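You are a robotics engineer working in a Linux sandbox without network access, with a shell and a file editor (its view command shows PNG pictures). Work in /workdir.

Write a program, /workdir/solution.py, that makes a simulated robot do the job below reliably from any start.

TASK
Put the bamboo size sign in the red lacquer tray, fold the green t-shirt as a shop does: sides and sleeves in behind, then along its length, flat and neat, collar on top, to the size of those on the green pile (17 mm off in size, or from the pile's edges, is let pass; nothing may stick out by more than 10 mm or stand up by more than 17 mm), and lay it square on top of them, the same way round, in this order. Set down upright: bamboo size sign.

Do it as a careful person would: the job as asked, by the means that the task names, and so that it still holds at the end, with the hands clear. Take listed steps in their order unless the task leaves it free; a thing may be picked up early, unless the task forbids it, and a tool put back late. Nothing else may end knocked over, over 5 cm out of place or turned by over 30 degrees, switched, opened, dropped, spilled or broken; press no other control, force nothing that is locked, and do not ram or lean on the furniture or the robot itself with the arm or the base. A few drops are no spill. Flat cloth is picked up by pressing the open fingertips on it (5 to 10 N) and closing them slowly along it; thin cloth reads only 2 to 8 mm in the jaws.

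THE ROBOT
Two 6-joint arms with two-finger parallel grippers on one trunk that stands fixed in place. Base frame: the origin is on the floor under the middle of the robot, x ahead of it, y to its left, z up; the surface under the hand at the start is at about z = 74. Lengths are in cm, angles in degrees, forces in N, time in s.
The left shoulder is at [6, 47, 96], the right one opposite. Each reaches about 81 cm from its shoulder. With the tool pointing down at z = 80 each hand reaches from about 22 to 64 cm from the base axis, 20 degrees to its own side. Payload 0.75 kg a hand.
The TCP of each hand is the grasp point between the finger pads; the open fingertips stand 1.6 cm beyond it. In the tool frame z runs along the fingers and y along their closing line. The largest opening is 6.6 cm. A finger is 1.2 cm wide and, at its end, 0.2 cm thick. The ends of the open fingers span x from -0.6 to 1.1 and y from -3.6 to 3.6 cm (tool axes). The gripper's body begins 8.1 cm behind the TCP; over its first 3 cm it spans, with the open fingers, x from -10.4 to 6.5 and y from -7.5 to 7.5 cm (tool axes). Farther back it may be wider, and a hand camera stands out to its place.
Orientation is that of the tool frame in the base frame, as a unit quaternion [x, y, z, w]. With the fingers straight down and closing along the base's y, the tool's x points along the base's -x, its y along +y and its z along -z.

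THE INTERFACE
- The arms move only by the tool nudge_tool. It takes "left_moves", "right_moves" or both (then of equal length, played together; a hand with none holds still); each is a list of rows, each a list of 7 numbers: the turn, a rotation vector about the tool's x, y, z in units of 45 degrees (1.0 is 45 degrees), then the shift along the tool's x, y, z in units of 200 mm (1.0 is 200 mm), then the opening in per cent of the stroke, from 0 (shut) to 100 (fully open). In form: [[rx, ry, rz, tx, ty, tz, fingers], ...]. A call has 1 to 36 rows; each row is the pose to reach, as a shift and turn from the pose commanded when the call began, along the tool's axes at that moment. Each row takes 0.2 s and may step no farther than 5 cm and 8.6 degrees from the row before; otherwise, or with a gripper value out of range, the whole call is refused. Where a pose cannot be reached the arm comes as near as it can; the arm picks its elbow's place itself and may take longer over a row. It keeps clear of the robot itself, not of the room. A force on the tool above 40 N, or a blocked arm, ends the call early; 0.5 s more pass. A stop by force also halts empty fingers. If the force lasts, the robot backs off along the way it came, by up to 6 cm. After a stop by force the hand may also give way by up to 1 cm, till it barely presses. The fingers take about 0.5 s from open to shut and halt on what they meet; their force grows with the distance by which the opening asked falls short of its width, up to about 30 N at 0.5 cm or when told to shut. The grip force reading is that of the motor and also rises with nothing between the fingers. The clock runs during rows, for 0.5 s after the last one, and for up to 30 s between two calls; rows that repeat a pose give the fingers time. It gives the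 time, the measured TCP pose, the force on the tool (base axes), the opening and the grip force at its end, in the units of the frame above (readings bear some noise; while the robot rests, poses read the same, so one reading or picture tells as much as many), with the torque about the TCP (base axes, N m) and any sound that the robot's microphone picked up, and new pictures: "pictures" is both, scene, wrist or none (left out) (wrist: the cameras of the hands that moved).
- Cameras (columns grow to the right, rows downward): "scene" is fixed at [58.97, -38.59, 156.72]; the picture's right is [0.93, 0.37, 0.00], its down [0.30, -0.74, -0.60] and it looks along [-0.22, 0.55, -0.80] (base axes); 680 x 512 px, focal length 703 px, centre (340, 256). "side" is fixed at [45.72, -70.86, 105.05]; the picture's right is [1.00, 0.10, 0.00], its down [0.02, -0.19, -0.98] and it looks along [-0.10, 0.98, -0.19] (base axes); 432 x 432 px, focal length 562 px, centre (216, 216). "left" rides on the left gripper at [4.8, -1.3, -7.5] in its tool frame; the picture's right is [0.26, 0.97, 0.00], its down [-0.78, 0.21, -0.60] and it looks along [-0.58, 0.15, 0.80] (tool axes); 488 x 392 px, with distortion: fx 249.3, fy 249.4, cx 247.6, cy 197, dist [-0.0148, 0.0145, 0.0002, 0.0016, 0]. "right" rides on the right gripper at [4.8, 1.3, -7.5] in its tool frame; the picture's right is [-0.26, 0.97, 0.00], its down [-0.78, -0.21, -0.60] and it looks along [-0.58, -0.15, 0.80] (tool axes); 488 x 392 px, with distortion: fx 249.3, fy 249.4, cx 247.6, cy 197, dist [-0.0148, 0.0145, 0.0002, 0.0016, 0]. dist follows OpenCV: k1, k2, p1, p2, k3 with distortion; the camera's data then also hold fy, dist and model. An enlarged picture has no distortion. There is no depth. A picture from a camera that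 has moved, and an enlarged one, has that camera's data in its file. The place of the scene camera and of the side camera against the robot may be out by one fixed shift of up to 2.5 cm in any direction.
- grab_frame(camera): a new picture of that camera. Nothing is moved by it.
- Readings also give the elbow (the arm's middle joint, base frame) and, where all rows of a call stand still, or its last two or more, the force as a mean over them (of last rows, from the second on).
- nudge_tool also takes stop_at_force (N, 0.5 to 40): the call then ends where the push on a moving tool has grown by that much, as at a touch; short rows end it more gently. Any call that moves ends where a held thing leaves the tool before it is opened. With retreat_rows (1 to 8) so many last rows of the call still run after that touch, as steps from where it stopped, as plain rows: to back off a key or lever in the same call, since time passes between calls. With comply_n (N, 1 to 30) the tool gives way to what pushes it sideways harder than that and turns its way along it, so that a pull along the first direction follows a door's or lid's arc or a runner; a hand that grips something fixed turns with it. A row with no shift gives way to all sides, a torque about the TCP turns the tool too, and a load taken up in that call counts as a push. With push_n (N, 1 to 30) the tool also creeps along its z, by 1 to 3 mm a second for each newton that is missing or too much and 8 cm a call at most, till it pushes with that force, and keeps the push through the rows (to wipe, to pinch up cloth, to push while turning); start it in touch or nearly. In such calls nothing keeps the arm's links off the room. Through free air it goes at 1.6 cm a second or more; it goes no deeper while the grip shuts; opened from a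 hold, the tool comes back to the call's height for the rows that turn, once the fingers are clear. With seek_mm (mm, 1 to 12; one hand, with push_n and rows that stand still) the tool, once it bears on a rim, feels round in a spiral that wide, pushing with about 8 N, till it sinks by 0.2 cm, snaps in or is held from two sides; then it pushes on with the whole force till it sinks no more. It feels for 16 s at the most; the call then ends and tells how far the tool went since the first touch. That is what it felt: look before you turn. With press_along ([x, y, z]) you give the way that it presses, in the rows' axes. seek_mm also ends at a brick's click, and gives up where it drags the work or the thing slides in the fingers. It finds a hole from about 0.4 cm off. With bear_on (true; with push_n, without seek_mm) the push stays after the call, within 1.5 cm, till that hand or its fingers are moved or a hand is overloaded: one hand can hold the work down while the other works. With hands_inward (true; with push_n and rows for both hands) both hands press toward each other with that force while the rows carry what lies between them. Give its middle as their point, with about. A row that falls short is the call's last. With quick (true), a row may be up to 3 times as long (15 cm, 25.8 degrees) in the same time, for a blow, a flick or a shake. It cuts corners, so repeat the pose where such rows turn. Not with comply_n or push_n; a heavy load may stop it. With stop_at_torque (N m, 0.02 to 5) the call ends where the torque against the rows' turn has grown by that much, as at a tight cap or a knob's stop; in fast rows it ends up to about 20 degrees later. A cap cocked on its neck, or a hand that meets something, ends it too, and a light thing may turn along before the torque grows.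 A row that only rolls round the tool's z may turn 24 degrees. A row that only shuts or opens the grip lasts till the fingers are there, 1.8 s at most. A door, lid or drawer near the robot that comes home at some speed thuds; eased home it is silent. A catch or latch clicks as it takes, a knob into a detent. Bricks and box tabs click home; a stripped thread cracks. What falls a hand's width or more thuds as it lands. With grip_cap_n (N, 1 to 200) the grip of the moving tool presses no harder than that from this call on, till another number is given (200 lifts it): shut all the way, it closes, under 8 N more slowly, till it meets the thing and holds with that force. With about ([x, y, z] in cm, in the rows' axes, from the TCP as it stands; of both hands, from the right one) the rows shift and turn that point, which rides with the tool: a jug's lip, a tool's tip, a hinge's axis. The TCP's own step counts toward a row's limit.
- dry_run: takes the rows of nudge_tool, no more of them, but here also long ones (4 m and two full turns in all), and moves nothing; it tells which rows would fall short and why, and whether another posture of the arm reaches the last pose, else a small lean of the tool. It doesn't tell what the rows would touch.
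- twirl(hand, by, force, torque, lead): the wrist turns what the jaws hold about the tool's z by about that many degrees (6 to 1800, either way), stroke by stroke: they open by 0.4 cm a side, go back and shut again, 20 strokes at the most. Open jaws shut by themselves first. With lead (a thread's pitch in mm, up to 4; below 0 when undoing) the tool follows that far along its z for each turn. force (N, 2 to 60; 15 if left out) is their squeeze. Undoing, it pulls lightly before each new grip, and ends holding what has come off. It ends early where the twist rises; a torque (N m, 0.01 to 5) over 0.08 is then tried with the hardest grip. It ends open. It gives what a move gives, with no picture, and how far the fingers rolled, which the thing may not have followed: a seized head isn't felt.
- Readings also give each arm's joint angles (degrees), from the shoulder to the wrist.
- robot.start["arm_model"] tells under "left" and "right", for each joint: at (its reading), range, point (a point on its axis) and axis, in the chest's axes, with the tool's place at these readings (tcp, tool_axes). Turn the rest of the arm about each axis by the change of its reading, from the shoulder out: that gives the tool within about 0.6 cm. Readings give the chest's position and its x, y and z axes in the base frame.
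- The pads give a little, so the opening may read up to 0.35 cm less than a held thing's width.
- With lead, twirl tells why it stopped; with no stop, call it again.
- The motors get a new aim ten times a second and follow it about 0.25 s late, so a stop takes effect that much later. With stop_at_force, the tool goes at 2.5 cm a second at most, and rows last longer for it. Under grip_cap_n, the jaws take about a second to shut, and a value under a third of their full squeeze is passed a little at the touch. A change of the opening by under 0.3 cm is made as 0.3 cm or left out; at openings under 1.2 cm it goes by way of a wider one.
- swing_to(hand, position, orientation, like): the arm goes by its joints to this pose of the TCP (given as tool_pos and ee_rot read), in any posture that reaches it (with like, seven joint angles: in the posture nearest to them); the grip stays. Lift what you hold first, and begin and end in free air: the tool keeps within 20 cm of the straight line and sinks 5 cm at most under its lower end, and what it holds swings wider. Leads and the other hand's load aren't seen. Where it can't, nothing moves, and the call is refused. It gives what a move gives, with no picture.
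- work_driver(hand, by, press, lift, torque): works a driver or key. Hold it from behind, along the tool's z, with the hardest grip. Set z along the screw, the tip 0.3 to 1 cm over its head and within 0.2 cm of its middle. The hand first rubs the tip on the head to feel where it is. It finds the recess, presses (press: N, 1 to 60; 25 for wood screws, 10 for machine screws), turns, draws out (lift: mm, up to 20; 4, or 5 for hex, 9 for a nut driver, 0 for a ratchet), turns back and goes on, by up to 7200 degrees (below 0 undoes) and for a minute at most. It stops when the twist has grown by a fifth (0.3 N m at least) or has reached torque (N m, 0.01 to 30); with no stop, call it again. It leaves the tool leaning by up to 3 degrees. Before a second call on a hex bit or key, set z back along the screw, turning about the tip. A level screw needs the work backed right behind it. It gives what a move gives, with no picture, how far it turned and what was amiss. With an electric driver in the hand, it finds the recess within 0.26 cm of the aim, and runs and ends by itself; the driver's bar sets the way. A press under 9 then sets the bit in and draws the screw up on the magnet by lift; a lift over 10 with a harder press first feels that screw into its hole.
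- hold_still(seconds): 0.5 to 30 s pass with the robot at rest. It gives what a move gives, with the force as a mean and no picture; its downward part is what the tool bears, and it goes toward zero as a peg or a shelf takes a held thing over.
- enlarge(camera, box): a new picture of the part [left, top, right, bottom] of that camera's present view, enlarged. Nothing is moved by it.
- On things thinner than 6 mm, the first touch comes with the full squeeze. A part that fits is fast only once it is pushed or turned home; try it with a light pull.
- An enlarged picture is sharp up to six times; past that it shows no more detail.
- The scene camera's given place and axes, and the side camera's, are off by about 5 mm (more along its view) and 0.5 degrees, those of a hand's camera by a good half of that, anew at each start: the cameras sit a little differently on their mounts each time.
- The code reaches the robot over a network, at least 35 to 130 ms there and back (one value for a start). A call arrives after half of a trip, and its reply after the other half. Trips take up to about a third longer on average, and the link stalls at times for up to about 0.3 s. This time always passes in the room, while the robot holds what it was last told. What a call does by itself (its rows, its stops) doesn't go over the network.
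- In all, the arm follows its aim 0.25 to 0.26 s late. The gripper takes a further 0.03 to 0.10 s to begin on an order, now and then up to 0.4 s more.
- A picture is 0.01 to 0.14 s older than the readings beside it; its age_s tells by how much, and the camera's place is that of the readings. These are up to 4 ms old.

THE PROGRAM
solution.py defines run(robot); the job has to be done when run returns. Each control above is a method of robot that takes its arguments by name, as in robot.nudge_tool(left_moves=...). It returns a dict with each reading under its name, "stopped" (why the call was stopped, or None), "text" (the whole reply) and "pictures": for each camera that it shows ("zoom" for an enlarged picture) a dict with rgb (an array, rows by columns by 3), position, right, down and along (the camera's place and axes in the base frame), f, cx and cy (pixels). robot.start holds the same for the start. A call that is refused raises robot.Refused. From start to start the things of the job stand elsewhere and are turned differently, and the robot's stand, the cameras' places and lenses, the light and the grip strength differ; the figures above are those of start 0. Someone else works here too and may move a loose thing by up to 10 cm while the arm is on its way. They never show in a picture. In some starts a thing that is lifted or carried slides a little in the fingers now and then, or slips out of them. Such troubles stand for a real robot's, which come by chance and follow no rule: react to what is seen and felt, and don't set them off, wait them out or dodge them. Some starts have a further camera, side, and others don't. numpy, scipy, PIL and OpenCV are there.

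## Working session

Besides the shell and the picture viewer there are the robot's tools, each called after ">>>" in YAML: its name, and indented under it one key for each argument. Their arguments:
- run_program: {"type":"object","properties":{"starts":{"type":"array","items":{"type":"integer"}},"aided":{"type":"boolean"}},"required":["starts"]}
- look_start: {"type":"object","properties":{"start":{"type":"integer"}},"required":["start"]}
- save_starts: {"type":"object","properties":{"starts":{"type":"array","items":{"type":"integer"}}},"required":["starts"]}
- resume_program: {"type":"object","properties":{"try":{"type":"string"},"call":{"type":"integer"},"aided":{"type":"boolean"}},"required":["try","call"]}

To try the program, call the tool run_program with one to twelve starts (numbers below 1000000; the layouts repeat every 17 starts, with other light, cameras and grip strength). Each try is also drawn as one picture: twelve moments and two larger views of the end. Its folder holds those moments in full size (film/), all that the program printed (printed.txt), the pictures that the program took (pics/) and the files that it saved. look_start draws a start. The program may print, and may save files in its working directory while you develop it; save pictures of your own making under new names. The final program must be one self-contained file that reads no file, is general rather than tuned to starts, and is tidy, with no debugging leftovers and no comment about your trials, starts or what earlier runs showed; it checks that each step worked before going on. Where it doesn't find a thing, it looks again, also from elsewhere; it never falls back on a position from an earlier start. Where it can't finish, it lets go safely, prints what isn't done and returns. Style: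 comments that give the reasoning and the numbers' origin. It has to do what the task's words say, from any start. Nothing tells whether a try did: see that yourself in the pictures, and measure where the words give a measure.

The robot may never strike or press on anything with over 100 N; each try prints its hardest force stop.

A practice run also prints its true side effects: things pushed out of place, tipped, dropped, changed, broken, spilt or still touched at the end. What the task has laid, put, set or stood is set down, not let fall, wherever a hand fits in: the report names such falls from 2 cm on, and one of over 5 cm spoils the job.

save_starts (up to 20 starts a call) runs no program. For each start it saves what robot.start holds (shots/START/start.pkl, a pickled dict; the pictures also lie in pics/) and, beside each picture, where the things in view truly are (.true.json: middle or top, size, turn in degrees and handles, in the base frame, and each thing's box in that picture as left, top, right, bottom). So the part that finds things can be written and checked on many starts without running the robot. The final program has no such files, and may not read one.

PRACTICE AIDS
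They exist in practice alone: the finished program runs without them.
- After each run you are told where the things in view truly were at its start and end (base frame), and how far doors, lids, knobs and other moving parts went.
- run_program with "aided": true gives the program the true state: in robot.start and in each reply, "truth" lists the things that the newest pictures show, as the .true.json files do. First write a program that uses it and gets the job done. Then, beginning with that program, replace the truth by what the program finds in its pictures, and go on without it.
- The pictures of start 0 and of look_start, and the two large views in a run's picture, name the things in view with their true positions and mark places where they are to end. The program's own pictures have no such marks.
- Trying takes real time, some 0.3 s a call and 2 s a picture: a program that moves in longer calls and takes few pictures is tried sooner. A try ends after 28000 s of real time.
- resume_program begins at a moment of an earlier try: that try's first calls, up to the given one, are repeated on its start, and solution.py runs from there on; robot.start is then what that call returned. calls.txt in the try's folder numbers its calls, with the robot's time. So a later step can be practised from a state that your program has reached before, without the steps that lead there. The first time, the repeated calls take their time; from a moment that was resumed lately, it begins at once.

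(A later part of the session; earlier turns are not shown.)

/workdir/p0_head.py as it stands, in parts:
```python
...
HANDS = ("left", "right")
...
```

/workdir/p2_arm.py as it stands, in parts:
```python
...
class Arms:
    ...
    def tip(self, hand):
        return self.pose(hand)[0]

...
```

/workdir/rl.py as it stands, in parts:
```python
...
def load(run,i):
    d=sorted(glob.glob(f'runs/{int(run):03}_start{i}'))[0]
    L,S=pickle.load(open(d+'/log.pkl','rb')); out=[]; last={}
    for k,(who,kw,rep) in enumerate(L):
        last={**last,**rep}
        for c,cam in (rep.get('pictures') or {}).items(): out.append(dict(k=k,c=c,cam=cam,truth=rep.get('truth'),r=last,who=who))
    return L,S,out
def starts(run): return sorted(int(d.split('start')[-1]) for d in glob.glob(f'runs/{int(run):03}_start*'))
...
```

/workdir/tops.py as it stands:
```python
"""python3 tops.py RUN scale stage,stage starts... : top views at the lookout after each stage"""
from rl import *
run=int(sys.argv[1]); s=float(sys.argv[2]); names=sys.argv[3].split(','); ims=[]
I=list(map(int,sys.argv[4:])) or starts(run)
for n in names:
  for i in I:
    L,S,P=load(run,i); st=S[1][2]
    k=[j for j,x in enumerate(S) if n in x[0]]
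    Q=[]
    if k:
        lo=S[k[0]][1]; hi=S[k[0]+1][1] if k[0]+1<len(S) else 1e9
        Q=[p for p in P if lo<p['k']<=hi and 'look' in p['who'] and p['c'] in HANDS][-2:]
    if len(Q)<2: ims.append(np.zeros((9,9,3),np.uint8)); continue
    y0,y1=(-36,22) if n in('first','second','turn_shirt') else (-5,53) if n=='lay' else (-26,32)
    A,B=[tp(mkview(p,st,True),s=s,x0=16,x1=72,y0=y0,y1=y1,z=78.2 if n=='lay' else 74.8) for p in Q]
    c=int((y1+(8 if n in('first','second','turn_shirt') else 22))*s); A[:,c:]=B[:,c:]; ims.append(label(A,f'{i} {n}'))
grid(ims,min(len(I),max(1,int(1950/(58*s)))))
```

View /workdir/v/a.jpg

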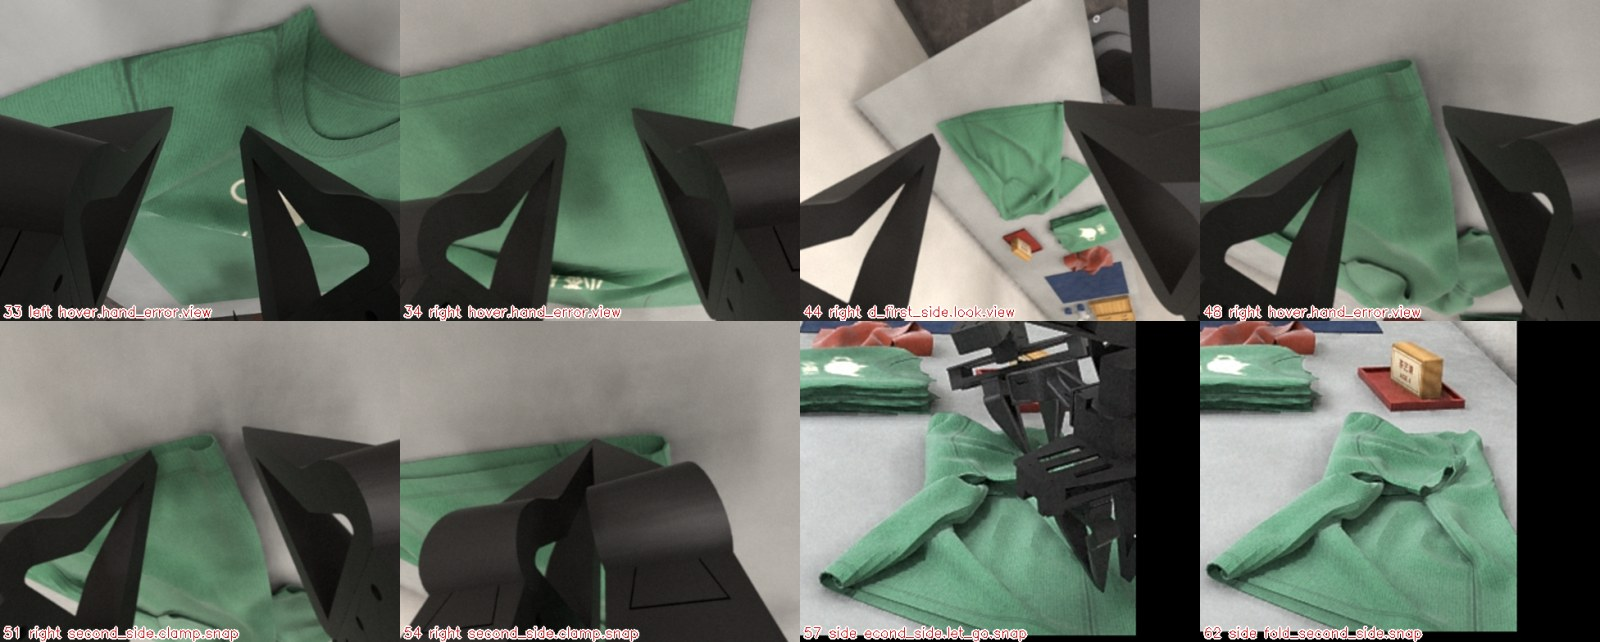

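```bash
cd /workdir && cat p1_vis.py
```

```text
# ---------------------------------------------------------------- seeing

def mirrored(half):
    """A closed anticlockwise outline from its left half, listed from the hem to the neck."""
    return [(a, -b) for a, b in half] + half[-2::-1]


def rectangle(length, width):
    return mirrored([(-length / 2, 0), (-length / 2, width / 2), (length / 2, width / 2), (length / 2, 0)])


# Measured outlines. The shirt's is (along, across) from the middle of its hem: hem
# corner, armpit, both ends of the cuff, shoulder seam, collar.
SHIRT = mirrored([(0, 0), (0, 16.55), (26.4, 16.55), (24.8, 20.7), (33.7, 26.0), (34.85, 25.1),
                  (40.4, 15.6), (44.25, 6.5), (45.3, 5.35), (44.35, 3.2), (43.8, 0)])
# A shirt of the pile, from its middle, with its collar ahead; it is 22.9 x 18.9 x 2.1 overall.
FOLDED = [(-11.05, 0), (-10.6, -8.2), (-7.7, -9.0), (-1.4, -9.2), (8.6, -8.9), (9.6, -5.7), (10.8, -5.0),
          (9.7, -2.7), (9.3, 0), (9.7, 2.7), (10.9, 5.1), (9.9, 5.9), (8.6, 8.8), (5.5, 9.3), (-1.4, 9.25),
          (-5.9, 8.7), (-8.9, 8.55), (-10.5, 7.7), (-11.05, 0)]
FOLDED_LENGTH, FOLDED_WIDTH = 22.9, 18.9
PILE_TOP = TABLE + 4.2
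SIGN_LENGTH, SIGN_THICKNESS, SIGN_HEIGHT = 9.0, 3.0, 5.5
TRAY_LENGTH, TRAY_WIDTH, TRAY_RIM, TRAY_FLOOR = 15.6, 10.0, 1.3, 0.5


class Shape:
    """An upright prism of one colour: outline points with outward normals, heights, a pose."""

    def __init__(self, colour, points, normals, levels, pose=(0, 0, 0)):
        self.colour, self.points, self.normals, self.levels = colour, points, normals, levels
        self.pose = vec(*pose)
        self.tree = cKDTree(points)

    @classmethod
    def polygon(cls, colour, corners, levels):
        points, normals = [], []
        for p, q in zip(np.array(corners), np.array(corners[1:])):
            length = np.linalg.norm(q - p)
            steps = int(length / 0.15) + 1
            points += [p + (q - p) * (k + 0.5) / steps for k in range(steps)]
            normals += [vec(q[1] - p[1], p[0] - q[0]) / length] * steps
        return cls(colour, np.array(points), np.array(normals), levels)

    def part(self, wanted=lambda along, across: along < np.inf):
        """A copy, with only the stretch of the outline that is wanted."""
        keep = wanted(*self.points.T)
        return Shape(self.colour, self.points[keep], self.normals[keep], self.levels, self.pose)

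    @property
    def yaw(self):
        return self.pose[2]

    def point(self, along=0.0, across=0.0, z=TABLE):
        return at(self.pose, z) + along * heading(self.yaw) + across * heading(self.yaw + 90)

    def local(self, points):
        return (points[..., :2] - self.pose[:2]) @ self.axes()

    def axes(self):
        c, s, _ = heading(self.yaw)
        return np.array([[c, -s], [s, c]])

    def graze(self, origin, rays):
        """How far each ray passes outside the prism (0 on its silhouette), where, the normal
        there, and how far that place lies beside the nearest stretch of the outline."""
        reach = (np.array(self.levels)[:, None] - origin[2]) / rays[:, 2]
        hits = origin + reach[..., None] * rays
        local = self.local(hits)
        distance, nearest = self.tree.query(local)
        normals = self.normals[nearest]
        outward = ((local - self.points[nearest]) * normals).sum(-1)
        best = np.argmin(np.copysign(distance, outward), 0), np.arange(len(rays))
        beside = np.sqrt(np.maximum(distance[best] ** 2 - outward[best] ** 2, 0))
        return outward[best], hits[best], normals[best] @ self.axes().T, beside


def table_colour(picture):
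    """The grey of the table and wall in this camera, which gives its colour cast and brightness."""
    rgb = picture["rgb"][::4, ::4].reshape(-1, 3).astype(np.float32)
    grey = rgb[np.ptp(rgb, axis=1) < 0.18 * rgb.max(1)]
    return np.median(grey[grey[:, 1] > 0.65 * np.percentile(grey[:, 1], 90)], 0)


class View:
    """A picture sorted into colours, with its camera.

    `error` is how far the camera truly lies from where it is read: a shift, and a turn about
    `pivot`. It is expected within `spread` (cm, degrees) of the value first given.
    """

    def __init__(self, picture, grey, pivot, spread, error=None):
        self.picture, self.pivot = picture, pivot
        self.spread = np.repeat(spread, 3)
        self.expected = np.zeros(6) if error is None else error
        self.error = self.expected.copy()
        self.lens = np.array([[picture["f"], 0, picture["cx"] - 0.5],
                              [0, picture.get("fy", picture["f"]), picture["cy"] - 0.5], [0, 0, 1]])
        self.distortion = np.array(picture.get("dist", np.zeros(5)), float)
        r, g, b = cv2.split(cv2.GaussianBlur(picture["rgb"].astype(np.float32), (0, 0), 0.9) / grey)
        # Each threshold lies about halfway between the thing and the table. Of the warm
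        # colours, the lacquer has a hue of 0.06, the tea towel 0.14 and the bamboo 0.6.
        warm = (r - b) / (r + 0.06) - 0.27
        hue = (g - b) / np.maximum(r - b, 0.02)
        self.strength = {"green": (g - np.maximum(r, (r + b) / 2)) / (g + 0.06) - 0.11,
                         "red": warm, "wood": warm}
        self.masks = {"green": self.cleaned(self.strength["green"] > 0),
                      "red": self.cleaned((warm > 0) & (cv2.medianBlur(hue, 5) < 0.11)),
                      "wood": self.cleaned((warm > 0) & (hue > 0.42))}
        self.white = (np.minimum(r, b) > 0.9) & (self.strength["green"] < 0)
        # The robot is black, and hides what is behind it.
        dark = (np.maximum(r, g) < 0.48) & ~self.masks["green"] & ~self.masks["red"] & ~self.masks["wood"]
        dark = cv2.morphologyEx(dark.astype(np.uint8), cv2.MORPH_OPEN, np.ones((5, 5)))
        self.hidden = cv2.dilate(dark, np.ones((9, 9))) > 0
        self.hidden[:3] = self.hidden[-3:] = self.hidden[:, :3] = self.hidden[:, -3:] = True
        self.traced = {}

    @staticmethod
    def cleaned(mask):
        """The mask without specks and holes (the print, the label)."""
        mask = cv2.morphologyEx(mask.astype(np.uint8), cv2.MORPH_OPEN, np.ones((3, 3)))
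        contours = cv2.findContours(mask, cv2.RETR_EXTERNAL, cv2.CHAIN_APPROX_NONE)[0]
        large = [c for c in contours if cv2.contourArea(c) > 120]
        return cv2.drawContours(np.zeros_like(mask), large, -1, 1, -1) > 0

    def camera(self):
        """The camera's corrected place, and its axes as columns."""
        turn = cv2.Rodrigues(np.radians(self.error[3:]))[0]
        axes = np.column_stack([self.picture[k] for k in ("right", "down", "along")])
        return self.pivot + self.error[:3] + turn @ (self.picture["position"] - self.pivot), turn @ axes

    def unproject(self, pixels):
        """Rays through pixels, in the camera's axes."""
        if not len(pixels):
            return np.zeros((0, 3))
        flat = cv2.undistortPoints(np.array(pixels, float)[:, None], self.lens, self.distortion)[:, 0]
        return np.column_stack([flat, np.ones(len(flat))])

    def trace(self, colour):
        """Rays through the unhidden edge of a colour, and through the pixels just outside it."""
        if colour not in self.traced:
            mask = self.masks[colour].astype(np.uint8)
            edge, outside = [np.zeros((0, 2))], [np.zeros((0, 2))]
            for contour in cv2.findContours(mask, cv2.RETR_EXTERNAL, cv2.CHAIN_APPROX_NONE)[0]:
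                p = contour[:, 0]
                out = (np.roll(p, -4, 0) - np.roll(p, 4, 0))[:, ::-1] * vec(-1, 1)
                out /= np.maximum(np.linalg.norm(out, axis=1, keepdims=True), 1e-6)
                keep = ~self.hidden[p[:, 1], p[:, 0]] & (np.arange(len(p)) % 2 == 0)
                p, out = p[keep], out[keep]
                q = np.rint(p + out).astype(int)
                here, there = (self.strength[colour][s[:, 1], s[:, 0]] for s in (p, q))
                p = p + (q - p) * np.clip(here / np.maximum(here - there, 1e-3), 0, 1)[:, None]
                edge.append(p)
                outside.append(p + out)
            edge, outside = self.unproject(np.vstack(edge)), self.unproject(np.vstack(outside))
            falling = edge @ self.camera()[1][2] < -0.3 * np.linalg.norm(edge, axis=1)
            self.traced[colour] = edge[falling], outside[falling]
        return self.traced[colour]

    def on_plane(self, rays, z):
        origin, axes = self.camera()
        rays = rays @ axes.T
        return origin[:2] + rays[:, :2] * ((z - origin[2]) / rays[:, 2])[:, None]

    def evidence(self, colour, points):
        """For each point: 1 if it shows the colour, -1 if another, 0 if it isn't seen."""
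        origin, axes = self.camera()
        seen = (points - origin) @ axes @ self.lens.T
        depth = np.maximum(seen[..., 2], 1e-3)
        rows, columns = self.hidden.shape
        u = np.clip(np.rint(seen[..., 0] / depth), 0, columns - 1).astype(int)
        v = np.clip(np.rint(seen[..., 1] / depth), 0, rows - 1).astype(int)
        return np.where(self.hidden[v, u], 0, np.where(self.masks[colour][v, u], 1, -1))


def search(views, shape, yaws, step=0.5):
    """Set the shape to the place on the table that matches it best; return the match (1 at most)."""
    x, y = np.meshgrid(np.arange(-15, 110, step), np.arange(-75, 95, step), indexing="ij")
    grid = np.stack([x, y, np.full_like(x, np.mean(shape.levels))], -1)
    votes = np.array([v.evidence(shape.colour, grid) for v in views])
    seen = (votes.sum(0) / np.maximum(np.abs(votes).sum(0), 1)).astype(np.float32)
    middle = (shape.points.min(0) + shape.points.max(0)) / 2
    border = round(2.5 / step)
    half = int(np.linalg.norm(shape.points - middle, axis=1).max() / step) + border
    best = -np.inf, None
    for yaw in yaws:
        shape.pose = vec(0, 0, yaw)
        outline = np.rint((shape.points - middle) @ shape.axes().T / step + half).astype(np.int32)
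        inside = cv2.fillPoly(np.zeros((2 * half + 1,) * 2, np.float32), [outline[:, ::-1].copy()], 1)
        around = cv2.dilate(inside, np.ones((2 * border + 1,) * 2)) - inside
        match = cv2.matchTemplate(seen, (inside / inside.sum() - around / around.sum()) / 2, cv2.TM_CCORR)
        i, j = np.unravel_index(match.argmax(), match.shape)
        if match[i, j] > best[0]:
            best = match[i, j], vec(*(grid[i + half, j + half, :2] - shape.axes() @ middle), yaw)
    shape.pose = best[1]
    return best[0]


def adjust(views, free, fixed=(), scales=(3, 1.5, 0.8, 0.4, 0.2, 0.15), drift=(10, 10, 30)):
    """Move the free shapes and the cameras till the silhouettes meet the edges in the pictures.

    Gauss-Newton steps with Cauchy weights of a shrinking scale (cm); `drift` is how far the
    shapes are expected to move. Returns the share of each shape's outline that edges confirm.
    """
    shapes = [*free, *fixed]
    first = [s.pose.copy() for s in free]
    spread = np.concatenate([v.spread for v in views] + [drift] * len(free))
    confirmed = {}
    for scale in np.repeat(scales, 3):
        offset = np.concatenate([v.error - v.expected for v in views] + [s.pose - p for s, p in zip(free, first)])
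        matrix, slope = np.diag(spread ** -2.0), offset / spread ** 2
        confirmed = {s: [np.full((1, 2), 1e3)] for s in shapes}
        for i, view in enumerate(views):
            origin, axes = view.camera()
            for colour in {s.colour for s in shapes}:
                rays = view.trace(colour)[0] @ axes.T
                if not len(rays):
                    continue
                alike = [s for s in shapes if s.colour == colour]
                grazes = [s.graze(origin, rays) for s in alike]
                owner = np.argmin([np.copysign(np.hypot(g[0], g[3]), g[0]) for g in grazes], 0)
                for k, (shape, (miss, hit, normal, beside)) in enumerate(zip(alike, grazes)):
                    use = (owner == k) & (beside < 0.4) & (np.abs(miss) < 3 * scale)
                    miss, hit, normal, ray = miss[use], hit[use], normal[use], rays[use]
                    push = np.column_stack([normal, -(normal * ray[:, :2]).sum(1) / ray[:, 2]])
                    jacobian = np.zeros((len(miss), len(spread)))
                    jacobian[:, 6 * i:6 * i + 3] = push
                    jacobian[:, 6 * i + 3:6 * i + 6] = np.radians(np.cross(hit - view.pivot, push))
                    if shape in free:
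                        j = 6 * len(views) + 3 * free.index(shape)
                        arm = hit[:, :2] - shape.pose[:2]
                        jacobian[:, j:j + 2] = -normal
                        jacobian[:, j + 2] = np.radians(arm[:, 1] * normal[:, 0] - arm[:, 0] * normal[:, 1])
                    # Neighbouring edge points err together, so each counts as if 0.4 cm uncertain.
                    weight = 1 / (1 + (miss / scale) ** 2) / (0.4 ** 2 + (3 * scale) ** 2) / (push ** 2).sum(1)
                    matrix += jacobian.T @ (jacobian * weight[:, None])
                    slope += jacobian.T @ (weight * miss)
                    confirmed[shape].append(shape.local(hit))
        step = -np.linalg.solve(matrix, slope)
        for i, view in enumerate(views):
            view.error += step[6 * i:6 * i + 6]
        for shape, change in zip(free, step[6 * len(views):].reshape(-1, 3)):
            shape.pose += change
    return [np.mean(cKDTree(np.vstack(confirmed[s])).query(s.points)[0] < 0.7) for s in shapes]


def flat_shirt():
    return Shape.polygon("green", SHIRT, [TABLE + 0.25])


def folded_shirt(top):
    return Shape.polygon("green", FOLDED, [top - 1.6, top - 0.6])


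def tray_shape():
    return Shape.polygon("red", rectangle(TRAY_LENGTH, TRAY_WIDTH), [TABLE, TABLE + TRAY_RIM])


def sign_shape(foot):
    return Shape.polygon("wood", rectangle(SIGN_LENGTH, SIGN_THICKNESS), foot + np.linspace(0, SIGN_HEIGHT, 12))


def cloth_outline(views, pile, low, high):
    """The edge of the cloth as it lies, without the pile. A camera sees an edge that faces it
    at the height `low`, and one that faces away at `high`."""
    points, normals = [], []
    for view in views:
        edge, outside = view.trace("green")
        origin, axes = view.camera()
        clear = np.ones(len(edge), bool)
        for shirt in pile:
            miss, _, _, beside = shirt.graze(origin, edge @ axes.T)
            clear &= (miss > 0) & (np.hypot(miss, beside) > 1.5)
        edge, outside = edge[clear], outside[clear]
        foot = view.on_plane(edge, low)
        normal = view.on_plane(outside, low) - foot
        # Perspective keeps tangents, not normals, so the normal is found from the tangent.
        along = edge + np.cross(UP, outside - edge)
        tangent = view.on_plane(along, low) - foot
        normal -= tangent * ((normal * tangent).sum(1) / (tangent ** 2).sum(1).clip(1e-12))[:, None]
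        normal /= np.linalg.norm(normal, axis=1, keepdims=True).clip(1e-9)
        facing = ((origin[:2] - foot) * normal).sum(1) > 0
        points.append(np.where(facing[:, None], foot, view.on_plane(edge, high)))
        normals.append(normal)
    if sum(map(len, points)) < 50:
        raise Failed("the t-shirt is not in sight")
    return Shape("green", np.vstack(points), np.vstack(normals), [low, high])


def lay_along(shape, outline, reach=8, swing=28):
    """Move the shape, by up to `reach` cm and `swing` degrees, to where it best follows the outline."""
    tree = cKDTree(np.hstack([outline.points, 2 * outline.normals]))
    shifts = np.mgrid[-reach:reach + 1, -reach:reach + 1].reshape(2, -1).T
    middle = shape.points.mean(0)
    places, first = shape.point(*middle)[:2] + shifts, shape.yaw
    best = np.inf, None
    for twist in range(-swing, swing + 1, 4):
        shape.pose[2] = first + twist
        points = places[:, None] + (shape.points[::7] - middle) @ shape.axes().T
        normals = np.broadcast_to(2 * shape.normals[::7] @ shape.axes().T, points.shape)
        misses = tree.query(np.concatenate([points, normals], -1), distance_upper_bound=1.5)[0].clip(0, 1.5)
        # Of equal fits, the nearest is taken.
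        costs = misses.mean(1) + 0.005 * np.hypot(*shifts.T) + 0.001 * abs(twist)
        if costs.min() < best[0]:
            best = costs.min(), vec(*(places[costs.argmin()] - shape.axes() @ middle), shape.yaw)
    shape.pose = best[1]


def side_of(outline, frame, facing, start, end):
    """The straight side of an outline whose normal is `facing` degrees from the frame's axis, as
    its distance from the frame's origin at both ends of the stretch from `start` to `end`.

    The stretch is counted along the frame's axis for a long side, and across it for an end."""
    out = heading(frame.yaw + facing)[:2]
    position = frame.local(outline.points)[:, 0 if facing % 180 else 1]
    use = (outline.normals @ out > 0.75) & (position > start) & (position < end)
    if use.sum() < 5:
        raise Failed("an edge of the t-shirt is not where it should be")
    share = (position[use] - start) / (end - start) - 0.5
    distance = (outline.points[use] - frame.pose[:2]) @ out
    level, rise = np.median(distance), 0.0
    for scale in (1.5, 1, 0.6, 0.4, 0.4):
        weight = 1 / (1 + ((distance - level - rise * share) / scale) ** 2)
        basis = np.column_stack([np.ones_like(share), share])
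        level, rise = np.linalg.solve(basis.T @ (basis * weight[:, None]) + np.diag([0, 0.05]),
                                      basis.T @ (weight * distance))
    return vec(level - rise / 2, level + rise / 2)
```

```bash
cd /workdir && python3 tops.py 11 4.2 turn_shirt,first,turn_strip; for s in 0 5 6 18 19 29 39 44; do echo $s $(sed -n '/== turn_shirt/,/== fold_sec/p' runs/011_start$s/log.txt | grep -E "# (shirt|part)|slide.press" | sed 's/F=[^w]*w=[^|]*//g;s/slide.press.shift//'); done
```

```text
0 # shirt 0.91 [1.0, 0.83, 0.45] [21.52, -5.95, -1.42] [25] t=25.9 | l [54.0, 5.3, 74.4] | r [29.3, -16.1, 74.3] # shirt 0.91 [0.72, 0.85, 0.38] [44.26, -30.28, 86.55] # part [42.65, -31.18, 84.58] 1.0 # part [44.39, -30.18, 86.08] 1.0
5 # shirt 0.93 [1.0, 0.72, 0.34] [25.88, -5.31, -5.66] [25] t=24.7 | l [59.1, 3.6, 74.8] | r [32.9, -16.0, 74.2] # shirt 0.91 [0.64, 0.68, 0.39] [44.93, -30.57, 87.05] # part [42.22, -32.03, 82.62] 1.0 # part [44.93, -30.54, 86.84] 1.0
6 # shirt 0.94 [1.0, 0.83, 0.37] [24.49, -3.8, -4.53] [25] t=25.1 | l [57.4, 5.6, 74.5] | r [31.7, -14.3, 74.2] # shirt 0.91 [0.65, 0.83, 0.39] [44.16, -30.56, 85.58] # part [41.73, -31.62, 82.34] 1.0 # part [44.14, -30.43, 84.79] 1.0
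18 # shirt 0.92 [1.0, 0.85, 0.36] [23.5, -10.59, -0.89] [25] t=25.3 | l [55.9, 0.8, 74.4] | r [31.4, -20.6, 74.2] # shirt 0.89 [0.78, 0.78, 0.37] [44.49, -30.99, 88.59] # part [42.97, -31.75, 86.73] 1.0 # part [44.51, -30.91, 88.14] 1.0
19 # shirt 0.92 [1.0, 0.99, 0.39] [24.7, -5.99, -0.93] [25] t=24.1 | l [57.0, 5.6, 74.7] | r [32.6, -16.0, 74.2] # shirt 0.92 [0.68, 0.83, 0.39] [44.95, -30.33, 85.0] # part [43.19, -31.2, 82.74] 1.0 # part [44.98, -30.28, 84.6] 1.0
29 # shirt 0.93 [1.0, 0.86, 0.46] [26.49, -8.7, -4.02] [25] t=26.2 | l [57.3, 1.3, 74.4] | r [33.8, -19.0, 74.3] # shirt 0.75 [0.52, 0.81, 0.42] [50.43, -30.45, 88.4] # part [41.37, -33.99, 72.24] 1.0 # part [50.47, -30.5, 87.95] 1.0
39 # shirt 0.93 [1.0, 0.77, 0.36] [25.74, -5.29, -5.93] [25] t=26.2 | l [59.0, 2.9, 74.8] | r [32.7, -16.0, 74.1] # shirt 0.82 [0.57, 0.82, 0.39] [44.76, -30.7, 88.51] # part [38.86, -33.27, 79.35] 0.97 # part [44.78, -30.68, 88.39] 1.0
44 # shirt 0.94 [1.0, 0.87, 0.39] [28.51, -8.37, -9.01] [25] t=25.6 | l [56.0, -0.7, 74.5] | r [35.0, -19.5, 74.3] # shirt 0.67 [0.45, 0.8, 0.42] [50.53, -30.36, 87.61] # part [37.08, -34.69, 61.57] 1.0 # part [50.61, -30.39, 87.09] 1.0
```

View /workdir/v/a.jpg

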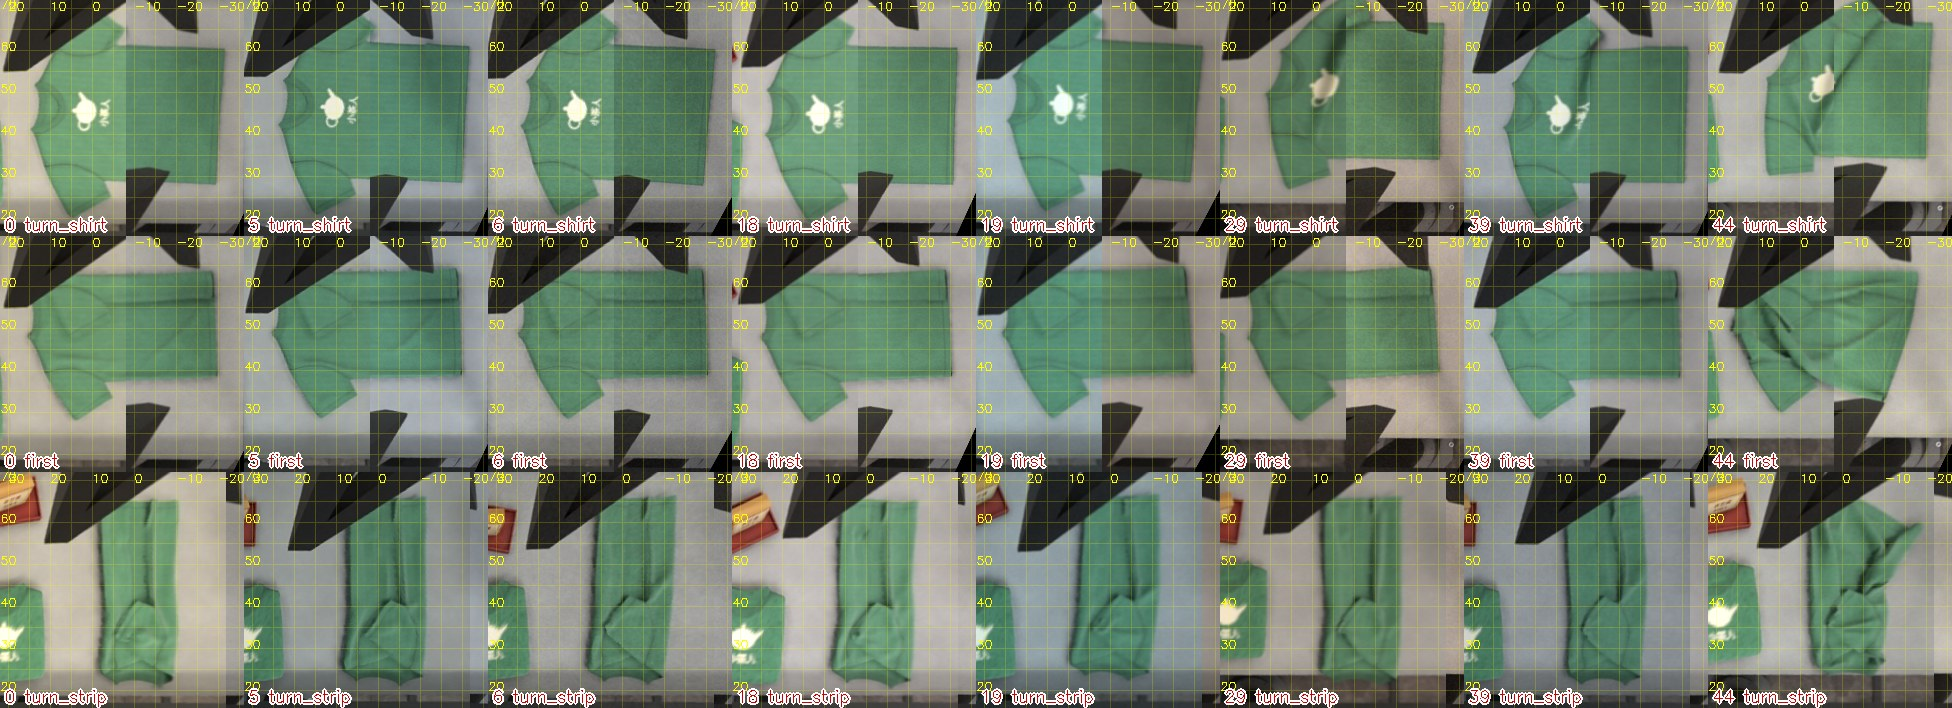

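```bash
cd /workdir && cat > t11.py <<'E'
from rl import *
for run in (10,11):
  for i in starts(run):
    L,S,P=load(run,i); E=S[1][2]['errors']
    k=[k for k,l in enumerate(L) if l[0].endswith('pinch.shut')][0]
    o=f'{run} {i:2}'
    for h in HANDS:
        R0=Rotation.from_quat(L[k-1][2][h+'_ee_rot']).as_matrix(); R=Rotation.from_quat(L[k][2][h+'_ee_rot']).as_matrix()
        sl=lambda R: np.degrees(R[2,1]*np.sign(R[0,1]))
        o+=f" | {h[0]} err {np.round(E[h],1).tolist()} read slope(+x up) {sl(R0):.1f} {sl(R):.1f} z {tip(L[k-1][2],h)[2]:.1f} {tip(L[k][2],h)[2]:.1f} w {L[k+1][2][h+'_width']}"
    print(o)
E
python3 t11.py
```

```text
10  0 | l err [0.2, 0.3, 0.2, -0.6, 0.2, 1.7] read slope(+x up) 0.7 0.9 z 74.2 74.1 w 0.32 | r err [-0.4, -0.2, 0.5, -0.4, 0.4, 0.5] read slope(+x up) 0.3 0.4 z 74.3 74.2 w 0.35
10  5 | l err [0.2, -0.1, 0.4, 0.2, 0.1, -0.8] read slope(+x up) 0.8 1.2 z 74.3 74.3 w 0.3 | r err [-0.1, -0.1, 0.5, 1.0, 0.3, 2.1] read slope(+x up) 0.1 0.5 z 74.6 74.2 w 0.22
10  6 | l err [0.2, 0.0, 0.6, -0.1, 0.9, 1.5] read slope(+x up) 0.6 1.2 z 74.1 74.0 w 0.34 | r err [-0.2, -0.0, 0.3, 1.8, 1.1, -2.0] read slope(+x up) 0.4 0.6 z 74.5 74.2 w 0.36
10 18 | l err [0.2, -0.3, 0.3, -1.4, -0.8, 0.7] read slope(+x up) 0.7 0.8 z 74.2 74.1 w 0.31 | r err [-0.2, 0.1, 0.4, 2.7, -0.8, 1.9] read slope(+x up) 0.4 0.4 z 74.5 74.2 w 0.0
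10 19 | l err [0.2, -0.3, 0.4, -1.6, 3.0, 2.1] read slope(+x up) 0.9 1.1 z 74.2 74.1 w 0.34 | r err [-0.1, 0.2, 0.2, 1.8, -0.7, -1.7] read slope(+x up) 0.2 0.7 z 74.5 74.2 w 0.36
10 29 | l err [0.2, -0.0, -0.1, -1.3, -0.5, 3.1] read slope(+x up) 0.8 0.8 z 74.2 74.2 w 0.3 | r err [-0.1, 0.0, 0.2, -2.7, 0.2, -0.8] read slope(+x up) 0.1 0.7 z 74.5 74.3 w 0.21
10 39 | l err [0.2, 0.4, 0.3, 0.2, 0.1, -0.9] read slope(+x up) 0.9 0.8 z 74.3 74.3 w 0.35 | r err [-0.4, -0.3, 0.5, 1.2, 0.3, 1.8] read slope(+x up) 0.3 0.4 z 74.6 74.2 w 0.2
10 44 | l err [-0.1, 0.0, 0.5, -1.6, 0.0, -2.4] read slope(+x up) 0.6 1.1 z 74.2 74.1 w 0.31 | r err [0.0, 0.3, 0.4, -1.5, -1.5, 1.2] read slope(+x up) 0.2 0.8 z 74.3 74.3 w 0.34
11  0 | l err [0.2, 0.3, 0.2, -0.6, 0.2, 1.7] read slope(+x up) 0.7 0.8 z 74.1 74.2 w 0.32 | r err [-0.4, -0.2, 0.5, -0.4, 0.5, 0.4] read slope(+x up) 0.3 0.6 z 74.2 74.3 w 0.32
11  5 | l err [0.2, -0.1, 0.4, 0.2, 0.1, -0.8] read slope(+x up) 0.9 0.8 z 74.3 74.3 w 0.33 | r err [-0.1, -0.1, 0.5, 1.0, 0.2, 2.1] read slope(+x up) 0.5 0.5 z 74.2 74.2 w 0.3
11  6 | l err [0.2, 0.0, 0.6, -0.1, 1.0, 1.5] read slope(+x up) 0.9 1.1 z 74.0 74.0 w 0.47 | r err [-0.2, -0.1, 0.3, 1.8, 1.1, -2.0] read slope(+x up) 0.4 0.4 z 74.2 74.2 w 0.34
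11 18 | l err [0.2, -0.3, 0.3, -1.4, -0.8, 0.7] read slope(+x up) 0.8 0.9 z 74.2 74.1 w 0.34 | r err [-0.2, 0.1, 0.4, 2.7, -0.8, 1.9] read slope(+x up) 0.5 0.7 z 74.2 74.2 w 0.34
11 19 | l err [0.2, -0.3, 0.4, -1.6, 3.0, 2.1] read slope(+x up) 1.0 1.1 z 74.2 74.1 w 0.34 | r err [-0.1, 0.2, 0.2, 1.8, -0.7, -1.7] read slope(+x up) 0.3 0.4 z 74.2 74.2 w 0.34
11 29 | l err [0.2, -0.0, -0.1, -1.3, -0.5, 3.1] read slope(+x up) 0.8 1.1 z 74.1 74.2 w 0.32 | r err [-0.1, 0.0, 0.2, -2.7, 0.2, -0.8] read slope(+x up) 0.5 0.7 z 74.3 74.3 w 0.3
11 39 | l err [0.2, 0.4, 0.3, 0.2, 0.1, -0.9] read slope(+x up) 0.9 0.9 z 74.3 74.3 w 0.35 | r err [-0.4, -0.3, 0.5, 1.2, 0.3, 1.8] read slope(+x up) 0.5 0.5 z 74.2 74.2 w 0.35
11 44 | l err [-0.1, 0.0, 0.5, -1.6, 0.0, -2.4] read slope(+x up) 2.7 3.4 z 74.2 74.1 w 0.31 | r err [0.0, 0.3, 0.4, -1.5, -1.5, 1.2] read slope(+x up) 0.8 0.9 z 74.3 74.3 w 0.17
```

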